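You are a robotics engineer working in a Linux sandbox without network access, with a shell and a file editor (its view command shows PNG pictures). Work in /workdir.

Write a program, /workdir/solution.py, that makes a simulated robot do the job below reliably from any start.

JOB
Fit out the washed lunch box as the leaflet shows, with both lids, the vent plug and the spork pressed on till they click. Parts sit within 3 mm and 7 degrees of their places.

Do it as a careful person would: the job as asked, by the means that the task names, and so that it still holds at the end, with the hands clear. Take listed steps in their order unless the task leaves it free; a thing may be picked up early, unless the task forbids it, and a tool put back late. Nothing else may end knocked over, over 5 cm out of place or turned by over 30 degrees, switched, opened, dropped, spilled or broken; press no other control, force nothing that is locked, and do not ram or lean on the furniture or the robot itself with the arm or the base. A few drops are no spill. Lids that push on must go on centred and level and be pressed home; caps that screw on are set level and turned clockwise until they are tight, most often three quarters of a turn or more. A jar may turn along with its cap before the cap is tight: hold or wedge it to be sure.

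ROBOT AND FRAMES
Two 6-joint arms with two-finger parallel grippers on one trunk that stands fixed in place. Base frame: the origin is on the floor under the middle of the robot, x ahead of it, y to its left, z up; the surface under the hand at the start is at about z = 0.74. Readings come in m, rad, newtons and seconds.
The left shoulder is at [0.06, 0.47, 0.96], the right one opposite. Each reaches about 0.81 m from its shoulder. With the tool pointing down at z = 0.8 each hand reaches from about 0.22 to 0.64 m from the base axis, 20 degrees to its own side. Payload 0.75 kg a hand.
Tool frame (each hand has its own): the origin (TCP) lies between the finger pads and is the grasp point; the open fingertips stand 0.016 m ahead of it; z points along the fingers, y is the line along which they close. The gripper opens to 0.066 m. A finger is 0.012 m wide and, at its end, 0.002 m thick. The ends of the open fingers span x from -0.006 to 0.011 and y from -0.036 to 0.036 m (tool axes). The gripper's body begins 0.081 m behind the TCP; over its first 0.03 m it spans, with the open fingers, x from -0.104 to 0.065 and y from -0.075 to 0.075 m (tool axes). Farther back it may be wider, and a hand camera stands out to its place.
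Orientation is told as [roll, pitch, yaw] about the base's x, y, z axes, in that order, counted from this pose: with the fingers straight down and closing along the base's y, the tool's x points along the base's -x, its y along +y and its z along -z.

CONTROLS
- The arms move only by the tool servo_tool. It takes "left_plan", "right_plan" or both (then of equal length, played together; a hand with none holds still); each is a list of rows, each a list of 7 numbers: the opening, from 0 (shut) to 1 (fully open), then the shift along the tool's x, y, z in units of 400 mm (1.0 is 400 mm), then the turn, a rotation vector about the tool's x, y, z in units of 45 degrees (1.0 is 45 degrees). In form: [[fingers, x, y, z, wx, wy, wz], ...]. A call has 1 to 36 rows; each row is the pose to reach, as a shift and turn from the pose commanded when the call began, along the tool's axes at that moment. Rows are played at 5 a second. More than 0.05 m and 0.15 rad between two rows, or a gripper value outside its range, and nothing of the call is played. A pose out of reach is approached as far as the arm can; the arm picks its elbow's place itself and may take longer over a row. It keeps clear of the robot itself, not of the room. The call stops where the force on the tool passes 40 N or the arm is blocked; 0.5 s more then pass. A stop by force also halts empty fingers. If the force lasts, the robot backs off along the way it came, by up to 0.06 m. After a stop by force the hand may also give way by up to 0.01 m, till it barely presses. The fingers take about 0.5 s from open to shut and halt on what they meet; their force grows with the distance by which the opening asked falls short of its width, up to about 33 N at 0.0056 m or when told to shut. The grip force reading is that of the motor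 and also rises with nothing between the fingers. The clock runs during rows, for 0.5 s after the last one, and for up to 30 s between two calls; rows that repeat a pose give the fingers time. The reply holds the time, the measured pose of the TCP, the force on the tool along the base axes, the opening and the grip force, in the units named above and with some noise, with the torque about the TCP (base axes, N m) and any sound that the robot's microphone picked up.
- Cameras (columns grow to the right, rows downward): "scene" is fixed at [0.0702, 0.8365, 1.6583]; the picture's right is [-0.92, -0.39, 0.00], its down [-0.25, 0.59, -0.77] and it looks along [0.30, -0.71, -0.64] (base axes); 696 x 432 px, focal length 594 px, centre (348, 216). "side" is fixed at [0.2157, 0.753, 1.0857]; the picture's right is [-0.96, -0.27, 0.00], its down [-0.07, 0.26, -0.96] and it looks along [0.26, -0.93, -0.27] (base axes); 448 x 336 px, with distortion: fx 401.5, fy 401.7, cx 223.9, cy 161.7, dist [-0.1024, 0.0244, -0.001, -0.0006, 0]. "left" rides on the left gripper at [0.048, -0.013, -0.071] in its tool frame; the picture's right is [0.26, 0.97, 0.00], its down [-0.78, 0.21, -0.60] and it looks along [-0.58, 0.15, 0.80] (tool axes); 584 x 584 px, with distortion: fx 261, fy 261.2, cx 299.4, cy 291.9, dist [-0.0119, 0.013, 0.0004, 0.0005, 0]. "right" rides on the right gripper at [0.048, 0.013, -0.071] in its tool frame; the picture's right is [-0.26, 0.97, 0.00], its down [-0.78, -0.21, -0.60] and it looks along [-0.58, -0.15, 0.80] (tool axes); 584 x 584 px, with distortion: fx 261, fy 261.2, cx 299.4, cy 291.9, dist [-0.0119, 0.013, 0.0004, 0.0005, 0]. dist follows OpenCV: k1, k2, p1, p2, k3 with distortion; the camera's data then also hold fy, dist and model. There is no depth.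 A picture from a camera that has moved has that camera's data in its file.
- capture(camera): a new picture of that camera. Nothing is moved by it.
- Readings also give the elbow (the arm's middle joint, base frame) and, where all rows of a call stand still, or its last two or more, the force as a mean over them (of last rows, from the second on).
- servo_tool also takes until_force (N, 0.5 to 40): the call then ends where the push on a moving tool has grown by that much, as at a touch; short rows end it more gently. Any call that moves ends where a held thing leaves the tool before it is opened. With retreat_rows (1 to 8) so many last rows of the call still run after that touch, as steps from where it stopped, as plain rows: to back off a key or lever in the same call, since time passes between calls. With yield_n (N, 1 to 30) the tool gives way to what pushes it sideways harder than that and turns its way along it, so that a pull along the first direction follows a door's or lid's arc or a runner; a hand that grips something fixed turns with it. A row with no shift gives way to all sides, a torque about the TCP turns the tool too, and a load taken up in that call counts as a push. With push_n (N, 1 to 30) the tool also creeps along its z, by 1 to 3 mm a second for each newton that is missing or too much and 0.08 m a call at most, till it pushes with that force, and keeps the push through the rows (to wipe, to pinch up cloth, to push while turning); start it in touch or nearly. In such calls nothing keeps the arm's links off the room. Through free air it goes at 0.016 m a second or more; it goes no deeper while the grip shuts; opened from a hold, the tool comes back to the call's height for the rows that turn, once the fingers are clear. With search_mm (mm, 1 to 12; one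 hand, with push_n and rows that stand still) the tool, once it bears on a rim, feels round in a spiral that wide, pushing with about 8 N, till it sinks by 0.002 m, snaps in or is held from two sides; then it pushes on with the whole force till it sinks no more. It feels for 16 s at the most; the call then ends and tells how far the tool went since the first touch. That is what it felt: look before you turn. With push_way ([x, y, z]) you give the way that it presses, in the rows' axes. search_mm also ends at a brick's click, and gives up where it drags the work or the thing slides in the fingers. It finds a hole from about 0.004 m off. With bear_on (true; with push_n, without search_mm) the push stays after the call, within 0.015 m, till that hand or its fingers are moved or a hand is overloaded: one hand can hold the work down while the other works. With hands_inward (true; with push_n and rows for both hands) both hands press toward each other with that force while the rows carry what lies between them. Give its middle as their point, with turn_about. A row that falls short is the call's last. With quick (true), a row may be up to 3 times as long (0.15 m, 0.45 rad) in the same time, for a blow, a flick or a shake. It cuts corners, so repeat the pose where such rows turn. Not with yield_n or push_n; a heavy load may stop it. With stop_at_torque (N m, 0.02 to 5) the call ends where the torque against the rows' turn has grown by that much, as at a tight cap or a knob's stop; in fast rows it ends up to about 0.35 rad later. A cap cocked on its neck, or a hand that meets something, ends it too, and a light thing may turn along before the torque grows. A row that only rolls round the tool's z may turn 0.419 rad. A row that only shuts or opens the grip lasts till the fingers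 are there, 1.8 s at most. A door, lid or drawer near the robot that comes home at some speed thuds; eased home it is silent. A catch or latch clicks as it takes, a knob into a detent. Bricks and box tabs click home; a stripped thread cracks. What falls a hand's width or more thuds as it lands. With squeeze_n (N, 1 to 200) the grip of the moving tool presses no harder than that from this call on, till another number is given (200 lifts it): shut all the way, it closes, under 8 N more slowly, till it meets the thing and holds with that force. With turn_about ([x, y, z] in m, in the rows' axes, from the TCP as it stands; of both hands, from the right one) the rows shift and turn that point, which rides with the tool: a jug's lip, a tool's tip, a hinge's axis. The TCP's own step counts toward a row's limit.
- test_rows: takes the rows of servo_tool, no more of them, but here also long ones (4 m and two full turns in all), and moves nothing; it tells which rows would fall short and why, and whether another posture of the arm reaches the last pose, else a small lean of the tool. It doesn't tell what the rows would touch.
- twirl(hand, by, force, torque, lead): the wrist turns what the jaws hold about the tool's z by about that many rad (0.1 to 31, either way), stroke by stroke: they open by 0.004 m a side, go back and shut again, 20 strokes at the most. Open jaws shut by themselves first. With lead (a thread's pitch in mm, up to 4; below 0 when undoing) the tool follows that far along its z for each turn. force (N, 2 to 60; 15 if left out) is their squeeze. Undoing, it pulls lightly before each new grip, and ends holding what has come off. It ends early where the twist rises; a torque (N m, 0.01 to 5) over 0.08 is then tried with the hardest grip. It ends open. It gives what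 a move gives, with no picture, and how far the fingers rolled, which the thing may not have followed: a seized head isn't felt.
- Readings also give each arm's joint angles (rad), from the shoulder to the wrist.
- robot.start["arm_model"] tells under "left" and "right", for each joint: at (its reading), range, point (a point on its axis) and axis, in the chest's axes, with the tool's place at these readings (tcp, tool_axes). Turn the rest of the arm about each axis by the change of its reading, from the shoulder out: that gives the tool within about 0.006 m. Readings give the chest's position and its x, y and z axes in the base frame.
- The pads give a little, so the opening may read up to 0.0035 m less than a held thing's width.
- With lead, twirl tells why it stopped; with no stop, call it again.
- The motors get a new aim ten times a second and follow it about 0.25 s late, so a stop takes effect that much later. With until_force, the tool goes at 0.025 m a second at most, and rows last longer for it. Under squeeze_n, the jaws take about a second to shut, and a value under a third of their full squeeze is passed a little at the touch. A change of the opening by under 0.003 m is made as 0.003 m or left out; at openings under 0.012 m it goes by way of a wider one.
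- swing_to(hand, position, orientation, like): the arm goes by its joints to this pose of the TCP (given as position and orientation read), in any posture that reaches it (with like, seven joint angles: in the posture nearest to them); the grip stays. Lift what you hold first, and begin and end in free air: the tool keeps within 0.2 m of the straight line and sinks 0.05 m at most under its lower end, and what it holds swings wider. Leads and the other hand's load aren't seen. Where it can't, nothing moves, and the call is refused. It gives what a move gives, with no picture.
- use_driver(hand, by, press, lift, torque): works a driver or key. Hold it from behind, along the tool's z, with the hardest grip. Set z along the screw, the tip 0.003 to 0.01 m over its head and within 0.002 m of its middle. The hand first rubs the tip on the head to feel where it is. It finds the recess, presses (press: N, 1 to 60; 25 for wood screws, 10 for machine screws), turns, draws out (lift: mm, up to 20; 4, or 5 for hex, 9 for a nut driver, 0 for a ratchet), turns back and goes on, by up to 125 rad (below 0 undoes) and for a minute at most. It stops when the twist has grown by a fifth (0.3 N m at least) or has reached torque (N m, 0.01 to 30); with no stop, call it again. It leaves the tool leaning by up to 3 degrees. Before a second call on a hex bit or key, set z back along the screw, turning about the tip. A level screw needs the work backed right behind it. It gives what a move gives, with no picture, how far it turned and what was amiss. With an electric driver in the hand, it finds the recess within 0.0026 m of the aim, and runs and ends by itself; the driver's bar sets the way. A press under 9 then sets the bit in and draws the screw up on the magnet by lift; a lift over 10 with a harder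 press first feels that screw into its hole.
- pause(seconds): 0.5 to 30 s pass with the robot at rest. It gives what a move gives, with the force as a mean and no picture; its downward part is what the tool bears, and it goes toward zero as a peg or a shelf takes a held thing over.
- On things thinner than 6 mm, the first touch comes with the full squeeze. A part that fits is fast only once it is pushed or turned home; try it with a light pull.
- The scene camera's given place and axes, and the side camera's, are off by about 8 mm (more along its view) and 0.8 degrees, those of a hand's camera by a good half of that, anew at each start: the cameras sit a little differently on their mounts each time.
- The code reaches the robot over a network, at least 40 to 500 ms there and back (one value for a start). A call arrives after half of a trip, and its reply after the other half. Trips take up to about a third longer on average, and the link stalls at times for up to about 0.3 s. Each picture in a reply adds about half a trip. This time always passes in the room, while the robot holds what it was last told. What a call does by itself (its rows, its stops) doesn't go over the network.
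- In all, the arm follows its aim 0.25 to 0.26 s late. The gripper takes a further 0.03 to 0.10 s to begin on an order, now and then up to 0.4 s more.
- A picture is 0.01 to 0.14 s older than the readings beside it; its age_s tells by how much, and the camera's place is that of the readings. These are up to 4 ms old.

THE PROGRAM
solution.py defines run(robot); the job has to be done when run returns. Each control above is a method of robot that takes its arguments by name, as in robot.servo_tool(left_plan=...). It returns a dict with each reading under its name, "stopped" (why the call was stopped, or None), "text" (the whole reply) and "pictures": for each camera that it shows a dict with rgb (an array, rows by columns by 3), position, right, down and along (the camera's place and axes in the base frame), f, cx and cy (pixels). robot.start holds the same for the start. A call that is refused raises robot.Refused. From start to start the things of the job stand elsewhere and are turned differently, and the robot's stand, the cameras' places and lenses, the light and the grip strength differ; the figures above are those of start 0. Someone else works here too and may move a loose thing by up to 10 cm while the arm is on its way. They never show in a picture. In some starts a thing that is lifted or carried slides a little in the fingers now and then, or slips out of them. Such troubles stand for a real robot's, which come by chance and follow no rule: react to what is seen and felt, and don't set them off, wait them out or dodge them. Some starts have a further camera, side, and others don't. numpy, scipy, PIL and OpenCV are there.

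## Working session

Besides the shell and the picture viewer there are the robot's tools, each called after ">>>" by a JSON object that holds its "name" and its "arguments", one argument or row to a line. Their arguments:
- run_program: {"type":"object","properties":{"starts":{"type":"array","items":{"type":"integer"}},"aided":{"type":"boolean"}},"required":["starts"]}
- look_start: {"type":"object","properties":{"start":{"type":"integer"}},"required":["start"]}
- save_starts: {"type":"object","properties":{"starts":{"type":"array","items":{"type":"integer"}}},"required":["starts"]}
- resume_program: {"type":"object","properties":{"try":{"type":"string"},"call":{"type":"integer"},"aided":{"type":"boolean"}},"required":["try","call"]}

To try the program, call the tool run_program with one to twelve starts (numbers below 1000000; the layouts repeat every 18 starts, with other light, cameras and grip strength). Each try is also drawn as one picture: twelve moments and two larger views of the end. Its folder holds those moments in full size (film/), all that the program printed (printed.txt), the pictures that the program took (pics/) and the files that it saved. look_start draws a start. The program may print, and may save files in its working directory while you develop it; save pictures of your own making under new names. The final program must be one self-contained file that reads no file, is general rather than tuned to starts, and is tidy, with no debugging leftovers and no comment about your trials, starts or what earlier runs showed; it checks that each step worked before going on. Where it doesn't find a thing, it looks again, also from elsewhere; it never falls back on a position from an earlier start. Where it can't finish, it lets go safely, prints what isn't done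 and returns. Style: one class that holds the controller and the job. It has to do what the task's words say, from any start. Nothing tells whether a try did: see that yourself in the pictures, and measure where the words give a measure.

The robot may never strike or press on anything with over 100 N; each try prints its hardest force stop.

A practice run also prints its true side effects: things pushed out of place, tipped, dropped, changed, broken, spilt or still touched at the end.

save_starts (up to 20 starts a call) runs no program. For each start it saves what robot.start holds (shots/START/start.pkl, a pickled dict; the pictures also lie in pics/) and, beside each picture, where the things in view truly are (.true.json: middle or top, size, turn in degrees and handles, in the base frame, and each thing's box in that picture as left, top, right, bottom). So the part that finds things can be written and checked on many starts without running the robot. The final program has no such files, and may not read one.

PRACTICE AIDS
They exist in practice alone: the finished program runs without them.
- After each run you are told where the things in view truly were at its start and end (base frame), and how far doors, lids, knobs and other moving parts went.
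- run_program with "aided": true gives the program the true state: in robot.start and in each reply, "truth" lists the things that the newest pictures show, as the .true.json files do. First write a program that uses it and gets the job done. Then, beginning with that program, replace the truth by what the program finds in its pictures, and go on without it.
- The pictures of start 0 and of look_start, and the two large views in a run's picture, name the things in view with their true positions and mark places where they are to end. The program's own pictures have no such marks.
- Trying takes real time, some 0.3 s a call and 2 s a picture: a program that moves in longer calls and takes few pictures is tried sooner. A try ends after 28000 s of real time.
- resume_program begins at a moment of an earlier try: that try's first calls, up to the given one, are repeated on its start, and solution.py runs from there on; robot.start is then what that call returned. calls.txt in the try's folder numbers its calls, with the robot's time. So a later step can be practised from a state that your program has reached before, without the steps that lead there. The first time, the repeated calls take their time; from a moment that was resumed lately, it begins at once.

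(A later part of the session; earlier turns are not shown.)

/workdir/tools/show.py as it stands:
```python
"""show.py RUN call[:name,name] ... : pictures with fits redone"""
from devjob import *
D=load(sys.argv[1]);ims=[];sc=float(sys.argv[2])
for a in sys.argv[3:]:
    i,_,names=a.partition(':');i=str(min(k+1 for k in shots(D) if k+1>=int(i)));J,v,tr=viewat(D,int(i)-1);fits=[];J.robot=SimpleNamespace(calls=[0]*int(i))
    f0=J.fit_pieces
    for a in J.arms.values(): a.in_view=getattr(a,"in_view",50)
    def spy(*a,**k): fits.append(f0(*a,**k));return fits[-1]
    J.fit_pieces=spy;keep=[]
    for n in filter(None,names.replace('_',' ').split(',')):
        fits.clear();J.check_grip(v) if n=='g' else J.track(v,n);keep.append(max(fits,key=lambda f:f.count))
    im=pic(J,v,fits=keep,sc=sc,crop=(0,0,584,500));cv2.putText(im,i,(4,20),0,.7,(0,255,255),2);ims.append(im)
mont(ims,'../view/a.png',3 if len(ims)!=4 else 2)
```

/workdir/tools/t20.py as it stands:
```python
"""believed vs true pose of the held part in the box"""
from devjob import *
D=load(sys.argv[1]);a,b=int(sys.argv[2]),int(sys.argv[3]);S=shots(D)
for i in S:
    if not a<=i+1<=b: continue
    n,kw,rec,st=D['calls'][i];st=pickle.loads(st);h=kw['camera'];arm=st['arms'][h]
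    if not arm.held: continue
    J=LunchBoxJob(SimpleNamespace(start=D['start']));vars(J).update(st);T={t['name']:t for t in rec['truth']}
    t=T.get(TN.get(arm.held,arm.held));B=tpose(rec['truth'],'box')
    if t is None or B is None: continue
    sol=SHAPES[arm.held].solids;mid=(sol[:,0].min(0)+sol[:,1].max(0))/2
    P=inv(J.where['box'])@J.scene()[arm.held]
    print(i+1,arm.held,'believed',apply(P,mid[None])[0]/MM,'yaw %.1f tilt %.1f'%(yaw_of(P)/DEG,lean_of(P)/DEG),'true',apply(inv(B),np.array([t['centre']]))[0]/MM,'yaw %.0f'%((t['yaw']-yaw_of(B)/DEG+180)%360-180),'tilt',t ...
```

```bash
cd /workdir/tools; sed -n '/^\[485\]/,/^\[541\]/p' ../runs/028_start15/full.txt | grep -v " down " | cut -c1-150; python t20.py 028_start15 485 545; python show.py 028_start15 0.9 487:g 489:g 497:g 510:g 514:g 540:g >/dev/null
```

```text
[485] closed 13.3 [-0.   0.   0.4] 0.23 33.0
[487] grip lid 337 0.86 [ 0.3 -0.2  0.4  0.9  0.  -0.3] -0.16 
[489]   other 328 0.84 [ 0.   0.3  2.9 -0.3  0.1  0.1]
[489] grip lid 172 0.44 [ 0.2  0.1  1.   0.9 -0.2  0.2] -0.33 SLID
[489] veiled 145 0.99 [-0.3  0.9 -0.   0.   0.1 -0.1] [0.2 0.2 0.4 0.3 0.2 0.1] 0.15
[493]   lowered 3 [ 0.4  1.5  3.3 -0.7  0.5  0.2]
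[494] grip lid 336 0.87 [ 0.1 -0.1  0.1 -0.3 -0.2  0. ] -0.2 
[494] veiled 92 0.98 [ 0.3 -0.  -0.1 -0.  -0.1  0. ] [0.2 0.2 0.4 0.3 0.2 0.1] -0.02
[494] line up 45.0 [ 0.1  1.5  3.2 -0.7  0.7  0.2]
[496]   lowered 2 [ 1.   0.8  7.  -0.9  1.   0. ]
[503]   lowered 7 [-0.1 -0.4  1.3 -2.3  1.8  0.1]
[504] grip lid 346 0.86 [ 0.  -0.2  0.1 -0.3 -0.2  0. ] -0.22 
[504] line up 14.0 [-0.1 -0.4  1.3 -2.3  1.8  0.1]
[504]   lowered 0 [-0.1 -0.4  1.3 -2.3  1.8  0.1]
[510]   other 178 0.43 [-0.1 -0.9  4.5  0.   3.2 -0.2]
[510] grip lid 112 0.28 [ 0.4 -0.3  0.4  1.   0.4 -0.5] -0.72 
[510] sunk 9.72 [-0.9 -1.   1.6 -3.6  2.6 -0.1]
[510] BLOCKED
[513]   other 213 0.55 [ 0.1 -0.8 -1.6  0.2  2.1 -0.1]
[513] grip lid 164 0.41 [ 0.1 -0.4  0.4  0.6  0.6  0.2] -0.02 
[513] veiled 156 0.99 [ 0.3  1.1 -0.  -0.   0.1  0. ] [0.2 0.2 0.4 0.3 0.1 0.1] 0.17
[518]   lowered 4 [-1.  -0.4  8.8 -1.7  1.1 -0. ]
[519]   other 251 0.66 [ 0.  -0.9 -1.   0.3  2.4 -0.2]
[519] grip lid 291 0.75 [ 0.2 -0.3 -0.7  1.3  1.1  0.2] -0.3 
[519] line up 45.0 [-1.  -0.4  8.8 -1.7  1.1 -0. ]
[519]   lowered 0 [-1.  -0.4  8.8 -1.7  1.1 -0. ]
[524]   lowered 5 [ 0.3  0.   2.2 -2.6  1.7 -0.2]
[525]   other 286 0.74 [ 0.1 -0.8 -0.7  0.2  2.5 -0.1]
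[525] grip lid 295 0.77 [ 0.2 -0.4 -0.7  1.2  1.3  0.3] -0.27 
[525] line up 14.0 [ 0.3  0.   2.2 -2.6  1.7 -0.2]
[534]   lowered 8 [ 0.3  0.6  1.3 -1.   0.7 -0.1]
[535]   other 326 0.83 [ 0.1 -0.6 -0.3  0.4  2.4  0. ]
[535] grip lid 281 0.75 [ 0.2 -0.4 -0.7  0.9  1.4  0.3] -0.23 
[535] line up 14.0 [ 0.3  0.6  1.3 -1.   0.7 -0.1]
[535]   lowered 0 [ 0.3  0.6  1.3 -1.   0.7 -0.1]
[540]   other 190 0.49 [ 0.3 -0.2 -2.9  0.1  1.7  0. ]
[540] grip lid 304 0.76 [ 0.1 -0.4 -0.4  1.6  0.5  0.1] -0.26 
[540] sunk 5.37 [ 0.4  1.2  1.1 -1.9  1.3 -0.3]
[540] BLOCKED
[543]   other 214 0.56 [-0.1 -0.6 -1.8  0.2  2.   0.1]
[543] grip lid 251 0.64 [-0.  -0.3  0.   1.1  0.7  0.1] -0.04 
[543] veiled 159 0.99 [1.5 3.5 0.  0.  0.  0.1] [0.2 0.2 0.4 0.3 0.2 0.1] 0.09
[547]   lowered 3 [ 1.1  1.1  5.2 -1.2  0.7 -0. ]
[548] grip lid 324 0.81 [ 0.1 -0.3 -0.7  1.4  0.7  0.1] -0.16 
[548] veiled 94 0.98 [ 0.6 -0.4 -0.1 -0.  -0.2  0. ] [0.2 0.2 0.4 0.3 0.2 0.1] -0.07
[548] line up 45.0 [ 0.6  1.5  5.1 -1.2  0.9  0. ]
[551]   lowered 3 [-0.6 -0.5  9.4 -2.1  1.4  0.1]
[559]   lowered 7 [-0.2  0.8 -1.  -2.   1.6  0. ]
[560] grip lid 344 0.86 [ 0.1 -0.2 -0.8  1.1  0.7  0.1] -0.19 
[560] line up 14.0 [-0.2  0.8 -1.  -2.   1.6  0. ]
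[563]   lowered 3 [ 0.4  0.7  3.4 -2.3  1.8  0. ]
[567]   other 216 0.59 [ 1.3  1.2 -6.3  0.1  3.   0.2]
[567] grip lid 169 0.42 [-0.  -0.4  0.8  1.2  1.  -0.3] -0.28 
[567] sunk 12.77 [ 0.8  0.8  5.9 -3.   2.3 -0. ]
[567] BLOCKED
[570]   other 231 0.59 [ 0.1 -0.9 -1.7  0.4  2.1 -0.1]
[570] grip lid 173 0.42 [ 0.  -0.4  0.1  0.7  0.9  0.2] 0.06 
[570] veiled 143 0.99 [-0.9 -0.1  0.1 -0.   0.3 -0.1] [0.2 0.2 0.4 0.3 0.1 0.1] 0.06
[574]   lowered 3 [ 1.1  1.1  8.4 -1.2  0.8 -0.2]
[575]   other 271 0.72 [-0.  -1.  -1.4  0.3  2.2 -0.2]
[575] grip lid 167 0.41 [ 0.  -0.3  0.1  0.6  1.3  0.2] 0.11 
[575] line up 45.0 [ 1.1  1.1  8.4 -1.2  0.8 -0.2]
[577]   lowered 2 [ 0.9  1.  14.1 -1.7  1.3  0.4]
[584]   lowered 7 [-0.   1.   1.3 -3.2  2.4 -0.2]
[585]   other 287 0.74 [ 0.  -0.8 -1.2  0.2  2.3 -0.1]
[585] grip lid 297 0.78 [ 0.2 -0.3 -1.1  1.1  1.2  0.3] -0.2 
[585] line up 14.0 [-0.   1.   1.3 -3.2  2.4 -0.2]
[593]   lowered 7 [ 0.4  0.7  3.9 -1.8  1.2  0.2]
[594]   other 284 0.77 [ 0.1 -0.7 -1.1  0.2  2.3 -0.1]
[594] grip lid 293 0.76 [ 0.2 -0.3 -1.1  0.9  1.3  0.3] -0.2 
[594] line up 14.0 [ 0.4  0.7  3.9 -1.8  1.2  0.2]
[597]   lowered 3 [ 0.8  0.3  7.8 -2.2  1.7 -0.3]
[601]   other 185 0.43 [-0.4 -0.7  3.3 -0.   3.7 -0.2]
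[601] grip lid 146 0.37 [ 0.  -0.3  0.4  0.9  0.8 -0.3] -0.36 
[601] sunk 7.48 [ 0.4  1.1  0.6 -2.9  2.3 -0.1]
[601] BLOCKED
[604]   other 238 0.58 [-0.4 -0.6  1.4  0.3  4.7 -0.4]
[604] grip lid 170 0.43 [-0.  -0.3  0.1  0.7  1.3  0.3] 0.15 
[604] veiled 148 0.99 [ 1.9  1.4  0.1  0.  -0.1 -0.3] [0.2 0.2 0.4 0.3 0.1 0.1] 0.19
[608]   lowered 3 [ 1.1  0.9  6.8 -1.2  0.9 -0.2]
[609]   other 267 0.74 [ 0.  -0.9 -1.7  0.3  2.  -0.1]
[609] grip lid 165 0.41 [-0.  -0.3 -0.1  0.5  1.3  0.3] 0.12 
[609] veiled 99 0.98 [ 0.6 -0.4 -0.2 -0.  -0.3  0.1] [0.2 0.2 0.3 0.3 0.2 0.1] -0.06
[609] line up 45.0 [ 0.8  1.3  6.6 -1.2  1.2 -0.1]
[612]   lowered 3 [ 0.5  0.6 10.8 -1.8  1.5  0. ]
[619]   lowered 7 [ 0.2 -0.   6.1 -3.8  2.6  0.2]
[620]   other 266 0.72 [ 0.1 -0.7 -1.4  0.2  2.2 -0. ]
[620] grip lid 279 0.72 [ 0.1 -0.2 -1.1  0.9  1.2  0.3] -0.09 
[620] line up 14.0 [ 0.2 -0.   6.1 -3.8  2.6  0.2]
[628]   lowered 7 [ 0.1  0.2  5.4 -2.   1.6 -0.3]
[629]   other 307 0.75 [-0.  -0.4 -0.9  0.4  2.3  0. ]
[629] grip lid 294 0.78 [ 0.1 -0.3 -1.3  0.9  1.3  0.3] -0.19 
[629] line up 14.0 [ 0.1  0.2  5.4 -2.   1.6 -0.3]
[629]   lowered 0 [ 0.1  0.2  5.4 -2.   1.6 -0.3]
[633]   other 182 0.43 [-0.3 -0.8  3.1 -0.   4.7 -0.2]
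[633] grip lid 132 0.32 [ 0.2 -0.3 -0.3  0.6  0.4 -0.6] -0.59 
[633] sunk 9.47 [ 0.4 -0.3  2.6 -3.1  2.2 -0. ]
[633] BLOCKED
[636]   other 215 0.56 [-0.4 -0.7  0.2  0.3  5.7 -0.4]
[636] grip lid 126 0.31 [ 0.  -0.3 -0.3 -0.   1.2 -0.1] -0.13 
[636] veiled 141 0.99 [-1.8  0.2  0.  -0.1  0.1 -0.7] [0.2 0.2 0.4 0.3 0.2 0.1] 0.11
[643]   lowered 6 [ 1.   0.9  5.7 -2.2  1.5  0.1]
[644]   other 253 0.63 [-0.2 -0.5  0.1  0.2  4.3 -0.1]
[644] grip lid 125 0.31 [ 0.1  0.1 -0.1  0.3  1.   0.1] -0.25 
[644] veiled 86 0.98 [ 0.3  0.4 -0.   0.1  0.   0. ] [0.3 0.2 0.4 0.3 0.2 0.1] -0.11
[644] line up 45.0 [ 0.7  0.6  5.6 -2.3  1.5  0.1]
[644]   lowered 0 [ 0.7  0.6  5.6 -2.3  1.5  0.1]
[649]   lowered 4 [ 0.6  0.6  1.9 -1.5  0.9 -0.1]
[650]   other 308 0.75 [-0.2 -0.4  0.4  0.   5.2 -0.2]
[650] grip lid 145 0.36 [0.2 0.1 0.4 0.3 1.2 0.8] -0.08 SLID
[650] line up 14.0 [ 2.3  1.   2.2 -1.4 -4.3 -0.4]
[656]   lowered 5 [ 0.7  0.6  2.  -1.8  1.3  0. ]
[657]   other 287 0.76 [ 0.1 -0.2 -1.6  0.2 -0.9  0.1]
[657] grip lid 296 0.76 [ 0.1  0.2 -1.2  0.7 -0.6  0. ] -0.42 
[657] line up 14.0 [ 0.7  0.6  2.  -1.8  1.3  0. ]
[661]   lowered 4 [-0.8 -0.4  4.7 -2.6  1.9 -0.1]
[666]   other 188 0.46 [ 0.3 -0.3  2.8  0.   3.5 -0.1]
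[666] grip lid 129 0.33 [ 0.1  0.2 -0.2  0.5  0.1 -0.7] -0.41 
[666] sunk 8.57 [-0.5 -0.7  0.1 -3.7  2.7  0.4]
[666] BLOCKED
Setback: the lid does not go into its place
[671] track box 216 0.99 [ 0.2 -0.1  0.1 -0.1 -0.   0.5] [0.1 0.1 0.3 0.2 0.2 0.1] -0.06 
[671] ===== lid right 0.08 0.0
[674]   other 289 0.76 [-0.  -0.4 -2.2  0.1  2.8  0.1]
[674] grip lid 248 0.64 [ 0.  -0.2 -1.5  0.2  1.3  0.5] -0.75 
[674] veiled 152 0.99 [-0.9  0.7  1.   0.   0.6 -0.1] [0.1 0.2 0.3 0.3 0.1 0.1] 0.01
[680]   lowered 5 [ 1.5  0.3  2.5 -1.8  1.  -0. ]
[681]   other 294 0.78 [ 0.  -0.2 -2.2  0.2  2.8  0.2]
[681] grip lid 268 0.69 [ 0.1 -0.1 -1.6  0.2  1.5  0.4] -0.71 
[681] veiled 94 0.98 [ 0.4 -0.2 -0.8  0.  -0.6  0. ] [0.6 0.2 0.4 0.3 0.2 0.1] 0.01
[681] line up 45.0 [ 1.6  0.6  1.8 -1.8  1.6  0. ]
[684]   lowered 3 [-0.6 -0.5  4.7 -2.5  2.1 -0. ]
[692]   lowered 7 [ 0.7 -0.2  6.1 -2.6  1.5 -0.1]
[693]   other 283 0.76 [ 0.1 -0.1 -2.1  0.2  2.7  0.2]
[693] grip lid 242 0.63 [ 0.2  0.1 -1.4  0.2  1.8 -0. ] -0.73 
[693] line up 14.0 [ 0.7 -0.2  6.1 -2.6  1.5 -0.1]
[697]   lowered 4 [ 0.3  0.4  9.1 -2.9  1.8  0.1]
[701]   other 177 0.43 [ 0.  -0.2  2.4  0.   3.   0.2]
[701] grip lid 138 0.35 [ 0.   0.2  0.1  0.5  0.5 -0.2] -0.07 
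[701] sunk 7.59 [-0.   0.2 -0.7 -3.9  2.5  0.4]
[701] BLOCKED
[704]   other 255 0.66 [-0.2 -0.3 -1.6  0.3  2.4  0.2]
[704] grip lid 195 0.51 [-0.1 -0.3 -1.   0.1  1.   0.7] -0.72 
[704] veiled 175 0.99 [ 1.4  1.8 -0.1  0.   0.1  0.1] [0.1 0.2 0.3 0.3 0.1 0.1] 0.22
[709]   lowered 4 [ 0.5 -1.1  3.4 -1.7  1.   0.2]
[710]   other 259 0.67 [-0.1 -0.2 -1.7  0.2  2.5  0.2]
[710] grip lid 191 0.5 [-0.  -0.2 -1.3  0.   1.2  0.7] -0.66 
[710] veiled 84 0.98 [ 0.4 -0.4 -0.2 -0.   0.   0.1] [0.6 0.2 0.4 0.3 0.3 0.1] -0.01
[710] line up 45.0 [ 0.1 -0.8  3.2 -1.7  0.9  0.3]
[710]   lowered 0 [ 0.1 -0.8  3.2 -1.7  0.9  0.3]
[716]   lowered 6 [-0.6 -0.7  1.6 -3.4  2.1  0. ]
[717]   other 268 0.74 [-0.  -0.3 -2.6  0.3  2.7  0.2]
[717] grip lid 257 0.66 [ 0.   0.  -1.7  0.4  1.6  0.1] -0.74 
[717] line up 14.0 [-0.6 -0.7  1.6 -3.4  2.1  0. ]
[724]   lowered 6 [ 0.2  1.   3.  -1.7  1.   0.1]
[725]   other 278 0.76 [-0.  -0.2 -2.6  0.2  2.6  0.2]
[725] grip lid 263 0.67 [ 0.   0.  -1.7  0.3  1.6  0. ] -0.75 
[725] line up 14.0 [ 0.2  1.   3.  -1.7  1.   0.1]
[728]   lowered 3 [-0.  -0.3  5.3 -2.3  1.3 -0.2]
[733]   other 182 0.47 [-0.4 -0.3  1.   0.1  4.3  0. ]
[733] grip lid 167 0.42 [-0.3 -0.5 -0.1  0.3  1.6  0.8] -0.46 
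[733] sunk 7.68 [ 1.3 -0.2  1.  -3.1  2.   0.5]
[733] BLOCKED
[736]   other 274 0.7 [-0.3 -0.1 -0.8  0.1  6.  -0.3]
[736] grip lid 167 0.43 [-0.2 -0.4 -1.3  0.   1.6  0.5] -0.75 SLID
[736] veiled 159 0.99 [-0.6  0.6  0.7  0.   0.3 -0.3] [0.1 0.2 0.3 0.3 0.1 0.1] -0.02
[740]   lowered 3 [ 1.   0.5  3.4 -1.3  0.6 -0. ]
[741]   other 274 0.73 [-0.   0.1 -2.   0.4 -0.9  0. ]
[741] grip lid 248 0.63 [-0.1  0.2 -0.8  0.3 -0.4 -0. ] -0.28 
[741] veiled 90 0.94 [-0.  -0.7 -0.6 -0.  -0.4  0.1] [1.5 0.2 0.4 0.3 0.2 0.1] -0.02
[741] line up 45.0 [ 1.   0.5  3.4 -1.3  0.6 -0. ]
[741]   lowered 0 [ 1.   0.5  3.4 -1.3  0.6 -0. ]
[745]   lowered 4 [ 0.6  0.5 -0.9 -2.7  1.5 -0.2]
[746]   other 276 0.74 [-0.   0.1 -2.1  0.3 -1.   0.1]
[746] grip lid 244 0.63 [-0.   0.2 -0.9  0.2 -0.4  0. ] -0.31 
[746] line up 14.0 [ 0.6  0.5 -0.9 -2.7  1.5 -0.2]
[752]   lowered 5 [ 0.3 -0.1 -1.9 -1.7  0.7  0.1]
[753]   other 304 0.78 [ 0.1  0.2 -1.1  0.1 -1.1  0. ]
[753] grip lid 255 0.66 [ 0.   0.2 -0.9  0.1 -0.5  0.1] -0.34 
[753] line up 14.0 [ 0.3 -0.1 -1.9 -1.7  0.7  0.1]
[753]   lowered 0 [ 0.3 -0.1 -1.9 -1.7  0.7  0.1]
[759]   other 235 0.52 [-0.1  0.1  2.1 -0.1  4.6 -0.2]
[759] grip lid 205 0.51 [-0.2 -0.1  0.   1.   0.9  0.9] -0.51 
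[759] sunk 9.78 [ 0.6  0.7  3.8 -3.   1.7  0.4]
[759] BLOCKED
[762]   other 282 0.7 [-0.1 -0.1 -1.6  0.3  2.3  0.3]
[762] grip lid 223 0.58 [-0.2 -0.1 -1.2  0.5  0.9  0.9] -0.61 
[762] veiled 177 0.98 [-0.6 -1.  -0.5 -0.1 -0.1 -0.1] [0.1 0.2 0.3 0.3 0.1 0.1] 0.11
[766]   lowered 3 [ 1.3  0.7  3.4 -1.5  0.6 -0.4]
[767]   other 286 0.71 [ 0.  -0.2 -2.   0.3  2.3  0.3]
[767] grip lid 252 0.64 [-0.   0.2 -1.5  0.8  1.3  0.4] -0.57 
[767] veiled 94 0.98 [-0.   0.2 -0.2  0.1 -0.1  0.2] [1.5 0.2 0.4 0.3 0.2 0.1] 0.02
[767] line up 45.0 [ 1.3  0.7  3.4 -1.5  0.6 -0.4]
[767]   lowered 0 [ 1.3  0.7  3.4 -1.5  0.6 -0.4]
[773]   lowered 6 [-0.4 -0.9  0.9 -3.4  1.5 -0.2]
[774]   other 289 0.75 [-0.  -0.  -2.1  0.2  2.2  0.3]
[774] grip lid 267 0.68 [-0.   0.2 -1.6  0.6  1.3  0.3] -0.57 
[774] line up 14.0 [-0.4 -0.9  0.9 -3.4  1.5 -0.2]
[782]   lowered 7 [-0.5 -0.1  0.7 -2.3  1.   0. ]
[783]   other 289 0.73 [-0.   0.1 -2.1  0.2  2.2  0.4]
[783] grip lid 256 0.66 [-0.1  0.3 -1.6  0.5  1.4  0.2] -0.48 
[783] line up 14.0 [-0.5 -0.1  0.7 -2.3  1.   0. ]
[783]   lowered 0 [-0.5 -0.1  0.7 -2.3  1.   0. ]
[788]   other 228 0.52 [-0.2  0.3  2.5 -0.1  5.2 -0.1]
[788] grip lid 174 0.45 [ 0.2  0.3 -0.3  1.1  0.6  0.7] 0.03 
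[788] sunk 11.01 [-0.8 -0.2  4.1 -3.4  2.   0.3]
[788] BLOCKED
[791]   other 322 0.8 [-0.  -0.1 -2.5  0.5  3.6  0.1]
[791] grip lid 199 0.5 [-0.2 -0.1 -1.2  0.2  1.2  0.7] -0.62 SLID
[791] veiled 189 0.98 [-1.2 -1.8  0.2  0.1 -0.1  0.3] [0.1 0.2 0.3 0.3 0.1 0.1] 0.06
[795]   lowered 3 [ 0.1  0.9  1.5 -1.2  0.6 -0.2]
[796] grip lid 335 0.83 [ 0.1  0.3 -0.1  0.5 -0.5  0.3] -0.31 
[796] veiled 114 0.98 [ 0.  -0.5 -0.3 -0.  -0.1  0.1] [1.5 0.2 0.3 0.3 0.2 0.1] 0.01
[796] line up 45.0 [ 0.1  0.9  1.5 -1.2  0.6 -0.2]
[796]   lowered 0 [ 0.1  0.9  1.5 -1.2  0.6 -0.2]
[804]   lowered 8 [-0.7  0.5  1.5 -5.   2.1  0.2]
[805] grip lid 345 0.83 [ 0.4  0.4 -0.2  0.4  0.3  0.1] -0.31 
[805] line up 14.0 [-0.7  0.5  1.5 -5.   2.1  0.2]
[813]   lowered 7 [ 0.6  0.  -0.5 -2.   0.6 -0.1]
[814] grip lid 345 0.83 [ 0.4  0.5 -0.3  0.3  0.2  0.2] -0.31 
[814] line up 14.0 [ 0.6  0.  -0.5 -2.   0.6 -0.1]
[814]   lowered 0 [ 0.6  0.  -0.5 -2.   0.6 -0.1]
[819]   other 350 0.77 [-0.1 -0.2 -0.4  0.2  3.7  0. ]
[819] grip lid 278 0.64 [ 0.3  0.2 -0.7  1.   1.7  0.5] -0.44 SLID
[819] sunk 11.53 [ 2.7  0.8  4.9 -2.7 -2.2  0.9]
[819] BLOCKED
[822] grip lid 363 0.82 [0.1 0.4 0.  0.5 0.1 0.2] -0.33 
[822] veiled 165 0.97 [ 0.1 -0.1  0.1 -0.1 -0.  -0.2] [0.1 0.2 0.3 0.3 0.1 0.1] 0.09
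[826]   lowered 3 [ 0.8  0.7  2.  -2.   0.5  0.2]
[827] grip lid 371 0.83 [0.1 0.4 0.  0.4 0.1 0.3] -0.31 
[827] veiled 158 0.96 [-0.   0.1 -0.3  0.1 -0.1  0.1] [1.5 0.2 0.3 0.3 0.2 0.1] 0.06
[827] line up 45.0 [ 0.8  0.7  2.  -2.   0.5  0.2]
[827]   lowered 0 [ 0.8  0.7  2.  -2.   0.5  0.2]
[834]   lowered 7 [ 0.5  0.3 -0.7 -3.7  1.   0. ]
[835]   other 374 0.83 [0.4 0.5 0.1 0.1 0.1 0.2]
[835] grip lid 364 0.8 [0.1 0.5 0.  0.2 0.1 0.4] -0.3 
[835] line up 14.0 [ 0.5  0.3 -0.7 -3.7  1.   0. ]
[842]   lowered 6 [ 0.7  0.6  1.1 -2.6  0.7  0.1]
[843]   other 403 0.86 [0.2 0.6 0.1 0.1 0.2 0.3]
[843] grip lid 336 0.78 [0.  0.5 0.  0.  0.1 0.4] -0.3 
[843] line up 14.0 [ 0.7  0.6  1.1 -2.6  0.7  0.1]
[846]   lowered 3 [ 0.1  0.4  4.3 -3.4  1.1  0.1]
[850]   other 394 0.77 [ 0.1  0.5  0.3  0.   2.4 -0.2]
[850] grip lid 369 0.79 [ 0.4  0.5 -0.2  0.5  1.1  0.2] -0.31 
[850] sunk 13.98 [-1.  -2.6  5.7 -4.8  1.9  0.4]
[850] BLOCKED
Setback: the lid does not go into its place
[855] track box 226 0.99 [-0.  -0.4 -0.7  0.  -0.2  0.2] [0.1 0.1 0.3 0.2 0.2 0.1] -0.08 
[855] ===== lid right 0.08 0.0
[858]   other 343 0.68 [ 3.4  0.9  7.2 -0.5  0.6  0.2]
[858] grip lid 175 0.4 [ 0.1 -0.3  1.4  1.8 -0.   0.3] -0.26 
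[858] veiled 162 0.93 [-0.3  0.3  0.9  0.   0.2 -0. ] [0.1 0.2 0.3 0.3 0.1 0.1] 0.06
[864]   lowered 5 [ 1.1  1.5  5.9 -2.9  0.9 -0.2]
[865]   other 299 0.62 [ 2.6  0.8  5.4 -0.   1.6  0.1]
[865] grip lid 185 0.41 [ 0.2 -0.1  1.5  1.9 -0.   0.2] -0.29 
[865] veiled 136 0.96 [-0.  -0.1 -0.5  0.   0.   0. ] [1.5 0.2 0.3 0.3 0.2 0.1] 0.09
[865] line up 45.0 [ 1.1  1.5  5.9 -2.9  0.9 -0.2]
[869]   lowered 3 [ 0.5  0.5  3.6 -2.1  0.5  0.1]
[870]   other 332 0.67 [ 3.5  0.9  7.2 -0.5  0.5  0.2]
[870] grip lid 181 0.42 [ 0.1 -0.2  1.5  1.9  0.   0.2] -0.29 
[870] veiled 135 0.94 [ 0.  -0.2 -0.6  0.  -0.   0.1] [1.5 0.2 0.3 0.3 0.2 0.1] 0.04
[870] line up 45.0 [ 0.5  0.5  3.6 -2.1  0.5  0.1]
[870]   lowered 0 [ 0.5  0.5  3.6 -2.1  0.5  0.1]
[880]   lowered 10 [-0.3  0.8 -0.2 -6.   2.2 -0.3]
[881]   other 441 0.87 [ 3.2  0.6  6.9 -0.2  2.3  0.1]
[881] grip lid 122 0.28 [ 0.6  0.3  1.8  1.8 -0.1  0.1] 0.51 SLID
[881] line up 14.0 [ 1.  -0.8  7.3 -6.1 -0.  -0.4]
[890]   lowered 8 [-0.3 -0.1  0.4 -2.9  0.9 -0. ]
[891]   other 442 0.79 [ 2.8  0.3  5.7 -0.3 -0.6  0.1]
[891] grip lid 274 0.52 [ 1.1  0.2  1.5  1.7 -0.2 -0.1] -0.15 SLID
[891] line up 14.0 [ 0.  -1.   6.7 -3.2  1.5  0. ]
[900]   lowered 8 [-0.1  0.   3.7 -2.9  0.9  0. ]
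[901] grip lid 493 0.86 [-0.3 -0.2 -0.2 -0.3  0.4  0.4] -0.27 
[901] line up 14.0 [-0.1  0.   3.7 -2.9  0.9  0. ]
[909]   lowered 7 [ 0.4  0.7  1.7 -2.1  0.7 -0.2]
[910] grip lid 480 0.86 [-0.3 -0.2 -0.2 -0.4  0.4  0.4] -0.28 
[910] line up 14.0 [ 0.4  0.7  1.7 -2.1  0.7 -0.2]
[917]   lowered 7 [-0.9  0.1  4.3 -3.   1.1 -0.1]
[922]   other 224 0.4 [-0.6 -1.1  4.6  0.1  1.7  0.1]
[922] grip lid 198 0.35 [-0.7 -0.7 -0.5  1.   0.8  0. ] -0.75 
[922] sunk 8.24 [ 0.5 -1.2  0.8 -4.2  1.8  0.7]
[922] BLOCKED
[925]   other 348 0.56 [-1.3 -1.4  1.8  0.3  4.7 -0.2]
[925] grip lid 330 0.59 [-0.4 -0.8  0.   1.7  0.8 -0.2] -0.58 
[925] veiled 147 0.99 [ 1.2  1.3 -0.3 -0.  -0.   0.1] [0.2 0.2 0.3 0.3 0.1 0.1] 0.02
[929]   lowered 3 [ 1.4  0.7  1.3 -1.4  0.7  0.1]
[930]   other 357 0.57 [-1.3 -1.3  1.7  0.3  4.5 -0.3]
[930] grip lid 346 0.62 [-0.3 -0.6  0.   1.8  1.  -0.2] -0.52 
[930] veiled 142 0.99 [-0.8  0.1 -0.3  0.  -0.1 -0.1] [0.7 0.2 0.3 0.3 0.2 0.1] -0.01
[930] line up 45.0 [ 1.4  0.7  1.3 -1.4  0.7  0.1]
[933]   lowered 3 [ 0.6  1.2  3.1 -1.8  0.6  0. ]
[939]   lowered 6 [ 0.4  0.8 -0.5 -3.3  1.1  0.1]
[940]   other 320 0.57 [-1.2 -1.1  2.2  0.3  2.5  0. ]
[940] grip lid 408 0.71 [-0.3 -0.6 -0.1  1.7  1.1 -0. ] -0.44 
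[940] line up 14.0 [ 0.4  0.8 -0.5 -3.3  1.1  0.1]
[950]   lowered 9 [-1.1 -0.4  0.3 -2.6  1.  -0.2]
[951]   other 346 0.61 [-1.3 -1.1  1.6  0.3  2.8 -0.1]
[951] grip lid 427 0.75 [-0.3 -0.6 -0.1  1.7  1.1  0.1] -0.36 
[951] line up 14.0 [-1.1 -0.4  0.3 -2.6  1.  -0.2]
[954]   lowered 3 [ 0.4 -0.1  4.1 -3.1  1.1  0. ]
[959]   other 227 0.4 [-0.6 -1.1  4.5  0.1  1.8  0.2]
[959] grip lid 203 0.37 [-0.5 -0.7 -0.6  1.1  0.6  0.2] -0.75 
[959] sunk 8.48 [ 0.5  0.3  1.1 -4.1  1.9  0.6]
[959] BLOCKED
[962]   other 352 0.56 [-1.2 -1.4  1.8  0.3  4.7 -0.2]
[962] grip lid 316 0.58 [-0.5 -0.8  0.1  1.8  0.8 -0.2] -0.6 
[962] veiled 148 0.98 [ 1.6  3.3  0.1  0.1  0.1 -0.2] [0.1 0.2 0.3 0.3 0.1 0.1] -0.03
[966]   lowered 3 [ 1.1 -0.1  0.2 -1.3  0.5 -0.1]
[967]   other 355 0.57 [-1.3 -1.3  1.8  0.3  4.6 -0.3]
[967] grip lid 351 0.63 [-0.2 -0.6  0.1  1.8  0.8 -0.1] -0.61 
[967] veiled 142 0.99 [-1.  -0.3 -0.3 -0.1 -0.1 -0.1] [0.7 0.2 0.3 0.3 0.2 0.1] 0.02
[967] line up 45.0 [ 1.1 -0.1  0.2 -1.3  0.5 -0.1]
[967]   lowered 0 [ 1.1 -0.1  0.2 -1.3  0.5 -0.1]
[972]   lowered 5 [-0.1  0.8 -0.7 -2.8  1.  -0.2]
[973]   other 301 0.54 [-1.2 -1.2  2.1  0.3  2.4  0.1]
[973] grip lid 348 0.62 [-0.3 -0.6  0.   1.7  1.  -0.1] -0.56 
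[973] line up 14.0 [-0.1  0.8 -0.7 -2.8  1.  -0.2]
[979]   lowered 6 [ 0.6  0.9  2.1 -3.4  1.1  0. ]
[983]   other 296 0.47 [ 0.2 -1.5  5.5  0.2  3.6  0.2]
[983] grip lid 149 0.26 [-0.2 -0.3 -0.3 -0.   0.8  0.9] 0.3 
[983] sunk 13.48 [ 1.4  0.7  5.8 -4.4  1.8  0.5]
[983] BLOCKED
[986]   other 350 0.55 [-1.2 -1.4  1.8  0.3  4.7 -0.2]
[986] grip lid 322 0.58 [-0.4 -0.8  0.1  1.8  0.8 -0.1] -0.62 
[986] veiled 147 0.98 [-0.7 -0.6  0.1  0.  -0.1  0.1] [0.2 0.2 0.3 0.3 0.1 0.1] 0.01
[990]   lowered 3 [-0.7  1.1  3.2 -1.8  1.   0. ]
[991]   other 362 0.58 [-1.3 -1.3  1.8  0.3  4.5 -0.2]
[991] grip lid 369 0.65 [-0.2 -0.6  0.1  1.8  1.  -0.1] -0.52 
[991] veiled 153 0.99 [-0.7 -0.1 -0.4 -0.1  0.1 -0. ] [0.7 0.2 0.3 0.3 0.2 0.1] 0.05
[991] line up 45.0 [-0.7  1.1  3.2 -1.8  1.   0. ]
[991]   lowered 0 [-0.7  1.1  3.2 -1.8  1.   0. ]
[995]   lowered 4 [ 0.3  0.4 -1.2 -3.2  1.3  0. ]
[996]   other 312 0.56 [-1.3 -1.2  2.2  0.3  2.5  0.1]
[996] grip lid 380 0.69 [-0.3 -0.6  0.   1.7  1.  -0. ] -0.46 
[996] line up 14.0 [ 0.3  0.4 -1.2 -3.2  1.3  0. ]
[1004]   lowered 7 [ 0.   0.4  0.3 -1.8  0.6 -0.1]
[1005]   other 330 0.58 [-1.3 -1.2  1.9  0.3  2.8  0. ]
[1005] grip lid 408 0.76 [-0.3 -0.7 -0.1  1.6  0.9  0.2] -0.46 
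[1005] line up 14.0 [ 0.   0.4  0.3 -1.8  0.6 -0.1]
[1005]   lowered 0 [ 0.   0.4  0.3 -1.8  0.6 -0.1]
[1011]   other 305 0.49 [-1.2 -1.  -1.1  0.2  2.8 -0. ]
[1011] grip lid 167 0.29 [-0.3 -0.4  0.5  1.1  0.4  0.1] 0.41 
[1011] sunk 6.69 [ 0.5  0.3  1.1 -3.2  1.3  0.7]
[1011] BLOCKED
[1014]   other 345 0.56 [-1.3 -1.4  1.7  0.3  4.3 -0.2]
[1014] grip lid 389 0.7 [-0.5 -0.7  0.   1.8  0.6 -0.1] -0.4 
[1014] veiled 147 0.98 [ 1.6  1.3 -0.2 -0.  -0.1 -0.1] [0.2 0.2 0.3 0.3 0.1 0.1] 0.06
[1020]   lowered 5 [-0.3  0.7  0.8 -2.6  0.8 -0.1]
[1021]   other 373 0.6 [-1.3 -1.3  1.7  0.2  4.  -0.2]
[1021] grip lid 414 0.74 [-0.4 -0.6  0.   1.8  0.7 -0. ] -0.41 
[1021] veiled 144 0.97 [-0.8 -0.7 -0.1 -0.   0.1 -0.1] [0.7 0.2 0.3 0.3 0.2 0.1] 0.07
[1021] line up 45.0 [-0.3  0.7  0.8 -2.6  0.8 -0.1]
[1021]   lowered 0 [-0.3  0.7  0.8 -2.6  0.8 -0.1]
[1031]   lowered 9 [ 1.1  0.1  3.8 -3.1  0.9 -0.1]
[1032] grip lid 455 0.81 [-0.3 -0.6 -0.1  1.7  0.7  0.1] -0.39 
[1032] line up 14.0 [ 1.1  0.1  3.8 -3.1  0.9 -0.1]
[1038]   lowered 5 [ 0.4  0.5  2.5 -2.5  0.7  0.2]
[1039] grip lid 507 0.89 [ 1.  -0.4  2.7  0.3  0.4  0.4] -0.31 
[1039] line up 14.0 [ 0.4  0.5  2.5 -2.5  0.7  0.2]
[1039]   lowered 0 [ 0.4  0.5  2.5 -2.5  0.7  0.2]
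[1044]   other 287 0.46 [ 1.4 -1.4  7.2  0.1  2.3  0.2]
[1044] grip lid 247 0.42 [ 0.8 -0.7  0.   1.1  0.8  0.3] -0.75 
[1044] sunk 10.39 [-0.7  0.1  4.7 -3.2  1.4  0.3]
[1044] BLOCKED
[1047]   other 295 0.5 [ 0.7 -1.6  7.4  0.2  2.6  0.2]
[1047] grip lid 210 0.37 [ 0.6 -0.6  0.3  1.5  1.   0.4] -0.75 
[1047] veiled 148 0.98 [ 2.   3.6 -0.  -0.   0.1 -0.3] [0.2 0.2 0.3 0.3 0.1 0.1] 0.09
[1054]   lowered 6 [ 0.7  0.4  0.7 -2.6  0.7 -0.1]
[1055]   other 303 0.52 [ 0.4 -1.5  7.4  0.2  2.7  0.2]
[1055] grip lid 175 0.3 [ 1.1 -0.4  0.4  1.7  0.6  0. ] -0.75 
[1055] veiled 156 0.97 [-0.6 -0.  -0.1 -0.  -0.1 -0. ] [0.6 0.2 0.3 0.3 0.2 0.1] 0.05
[1055] line up 45.0 [ 0.7  0.4  0.7 -2.6  0.7 -0.1]
[1055]   lowered 0 [ 0.7  0.4  0.7 -2.6  0.7 -0.1]
[1064]   lowered 8 [-0.8  0.6 -0.9 -2.4  0.8 -0. ]
[1065]   other 275 0.46 [ 0.5 -1.4  6.7  0.2  1.7  0.1]
[1065] grip lid 243 0.42 [ 1.1 -0.4  0.6  1.8  0.8  0.1] -0.75 
[1065] line up 14.0 [-0.8  0.6 -0.9 -2.4  0.8 -0. ]
[1070]   lowered 5 [-0.7  0.2  0.7 -2.8  1.2  0.2]
[1074]   other 299 0.46 [ 2.3 -2.1 12.   0.2  5.9  0.1]
[1074] grip lid 135 0.24 [ 0.4 -0.2 -0.9  0.9  1.   1. ] -0.75 
Setback: the lid lies askew in the fingers
[1079] track box 225 0.99 [-0.1  0.2 -0.4 -0.  -0.1  0.1] [0.1 0.2 0.3 0.2 0.2 0.1] -0.09 
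[1079] ===== lid right 0.08 0.0
[1082]   other 306 0.45 [ 2.3 -1.8 11.7  0.2  5.8  0.1]
[1082] grip lid 87 0.15 [ 0.5 -0.5  0.   1.4  0.  -0.1] -0.75 
Setback: the lid lies askew in the fingers
[1086] track box 219 0.99 [ 0.3 -0.2  0.3 -0.1 -0.  -0. ] [0.1 0.2 0.3 0.2 0.2 0.1] -0.03 
[1086] ===== lid right 0.08 0.0
[1089]   other 315 0.47 [ 2.3 -1.8 11.1  0.1  5.3  0. ]
[1089] grip lid 100 0.17 [ 0.5 -0.6 -0.3  1.4  0.1  0.1] -0.75 
Setback: the lid lies askew in the fingers
[1093] track box 220 0.99 [ 0.   0.1 -0.3  0.   0.   0.1] [0.1 0.1 0.3 0.2 0.2 0.1] -0.04 
[1093] ===== lid right 0.08 0.0
[1096]   other 509 0.86 [ 0.4 -0.5  4.7  0.1  0.2  0.1]
[1096] grip lid 290 0.51 [ 0.6 -0.6  3.1 -0.1  0.2  0.5] -0.75 SLID
[1096] veiled 129 0.98 [-0.6  0.1  0.9 -0.   0.3 -0.1] [0.2 0.2 0.3 0.3 0.1 0.1] 0.12
[1100]   lowered 3 [ 0.7  1.1 -0.5 -1.1  0.5 -0.2]
[1101] grip lid 487 0.85 [ 0.4  0.1 -0.   0.2 -0.3  0. ] -0.22 
[1101] veiled 138 0.98 [-0.6 -0.3 -0.6  0.1 -0.1  0. ] [0.6 0.2 0.3 0.3 0.2 0.1] 0.11
[1101] line up 45.0 [ 1.3  1.4 -1.1 -1.1  0.5 -0.2]
[1103]   lowered 2 [ 0.1  0.4  1.4 -2.   0.9 -0. ]
[1110]   lowered 7 [-0.3 -0.6 -1.6 -3.9  1.4 -0.1]
[1111] grip lid 478 0.84 [ 0.4  0.1 -0.1  0.1 -0.3  0. ] -0.25 
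[1111] line up 14.0 [-0.3 -0.6 -1.6 -3.9  1.4 -0.1]
[1121]   lowered 9 [ 0.7  0.7  0.6 -2.1  0.7 -0.1]
[1122] grip lid 509 0.87 [ 0.4  0.1 -0.   0.1 -0.3  0.1] -0.24 
[1122] line up 14.0 [ 0.7  0.7  0.6 -2.1  0.7 -0.1]
[1128]   lowered 6 [-0.2 -0.1  2.7 -2.9  1.2  0.1]
[1133]   other 300 0.49 [ 0.9 -1.2  4.6  0.1  2.1  0.1]
[1133] grip lid 174 0.3 [ 0.1 -0.3 -1.1  0.8  0.5 -0.1] -0.75 
[1133] sunk 8.99 [-0.1  0.3  1.7 -3.8  1.9  0.4]
[1133] BLOCKED
[1136]   other 284 0.5 [ 0.4 -1.4  4.8  0.2  2.5  0.1]
[1136] grip lid 207 0.36 [ 0.1 -0.5  0.3  1.6  0.1 -0.4] -0.68 
[1136] veiled 141 0.97 [ 1.8  2.2  0.1  0.  -0.1  0.2] [0.2 0.2 0.3 0.3 0.1 0.1] 0.12
[1142]   lowered 5 [ 0.7  1.5  6.5 -2.5  0.9  0. ]
[1143]   other 306 0.52 [-0.1 -1.3  5.2  0.1  2.7  0.1]
[1143] grip lid 229 0.4 [ 0.2 -0.2  0.2  1.7  0.3 -0.8] -0.75 
[1143] veiled 135 0.98 [-0.4  0.1 -0.2 -0.  -0.1 -0.1] [0.9 0.2 0.3 0.3 0.2 0.1] -0.0
[1143] line up 45.0 [ 0.7  1.5  6.5 -2.5  0.9  0. ]
[1146]   lowered 3 [-1.4  0.2  7.6 -3.5  1.2 -0. ]
[1154]   lowered 7 [ 1.  -0.1  2.3 -3.4  1.  -0.3]
[1155]   other 325 0.51 [ 0.8 -1.2  4.7  0.1  3.2  0. ]
[1155] grip lid 205 0.37 [ 0.1 -0.2  0.2  1.7  0.3 -0.7] -0.74 
[1155] line up 14.0 [ 1.  -0.1  2.3 -3.4  1.  -0.3]
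[1163]   lowered 7 [ 0.4  0.4  4.  -2.8  0.8 -0.2]
[1164]   other 283 0.46 [ 0.6 -0.9  4.5  0.1  2.3  0.1]
[1164] grip lid 240 0.42 [ 0.1 -0.3  0.1  1.5  0.4 -0.5] -0.73 
[1164] line up 14.0 [ 0.4  0.4  4.  -2.8  0.8 -0.2]
[1164]   lowered 0 [ 0.4  0.4  4.  -2.8  0.8 -0.2]
[1167]   other 294 0.49 [ 0.6 -1.4  5.9  0.1  3.   0.2]
[1167] grip lid 159 0.27 [-0.1 -0.3 -0.5  0.1  0.8  0.6] -0.63 
[1167] sunk 12.5 [ 1.   1.1  6.5 -3.5  1.3  0.6]
[1167] BLOCKED
[1170]   other 318 0.48 [-0.4 -1.3  5.9  0.1  5.4 -0.2]
[1170] grip lid 125 0.22 [ 0.1 -0.4 -0.3  1.4 -0.  -0.1] -0.75 
Setback: the lid lies askew in the fingers
[1174] track box 229 0.99 [-0.   0.  -0.4 -0.1 -0.1  0. ] [0.1 0.2 0.3 0.2 0.2 0.1] -0.06 
[1174] ===== lid right 0.08 0.0
[1177]   other 312 0.49 [ 0.6 -1.1  5.7  0.1  3.9 -0. ]
[1177] grip lid 132 0.23 [ 0.1 -0.4  0.1  1.5  0.  -0.1] -0.73 
Setback: the lid lies askew in the fingers
Given up, too many setbacks. Not done: lid, plug, spork
487 lid believed [-114.7  330.8   49.2] yaw -86.2 tilt 1.2 true [-112.5  330.1   45. ] yaw -86 tilt 0 box [352. -26.] -178
489 lid believed [ 43.4  -0.2 131.2] yaw 0.2 tilt 0.1 true [ 44.   -0.5 124. ] yaw 0 tilt 1 box [352. -26.] -178
494 lid believed [  0.6   1.7 116.2] yaw -0.2 tilt 0.9 true [  1.1   2.  112. ] yaw -1 tilt 1 box [352. -26.] -178
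504 lid believed [ 0.5  0.4 87.1] yaw -0.2 tilt 3.0 true [ 1.  1. 83.] yaw -1 tilt 4 box [352. -26.] -178
510 lid believed [ 0.1  0.2 76.1] yaw -0.2 tilt 4.4 true [-0. -1. 72.] yaw 0 tilt 0 box [351. -28.] -178
513 lid believed [ 42.5  -0.3 130.7] yaw 0.4 tilt 0.2 true [ 42.   -0.5 127. ] yaw 0 tilt 3 box [351. -27.] -178
519 lid believed [ -0.6   0.2 110.7] yaw 0.0 tilt 2.0 true [ -1.   1. 107.] yaw 0 tilt 1 box [351. -27.] -178
525 lid believed [ 0.9  0.9 86.3] yaw 0.2 tilt 3.1 true [ 1.1  2.  83. ] yaw 0 tilt 2 box [351. -27.] -178
535 lid believed [ 0.6  0.9 87.2] yaw 0.1 tilt 1.3 true [ 1.1  2.  84. ] yaw 0 tilt 2 box [351. -27.] -178
540 lid believed [ 0.8  1.9 75.6] yaw -0.3 tilt 2.3 true [ 0. -0. 72.] yaw 0 tilt 0 box [350. -30.] -178
543 lid believed [ 42.7  -0.5 130.8] yaw 0.2 tilt 0.2 true [ 41.9  -3.5 127. ] yaw 0 tilt 2 box [350. -31.] -178
```

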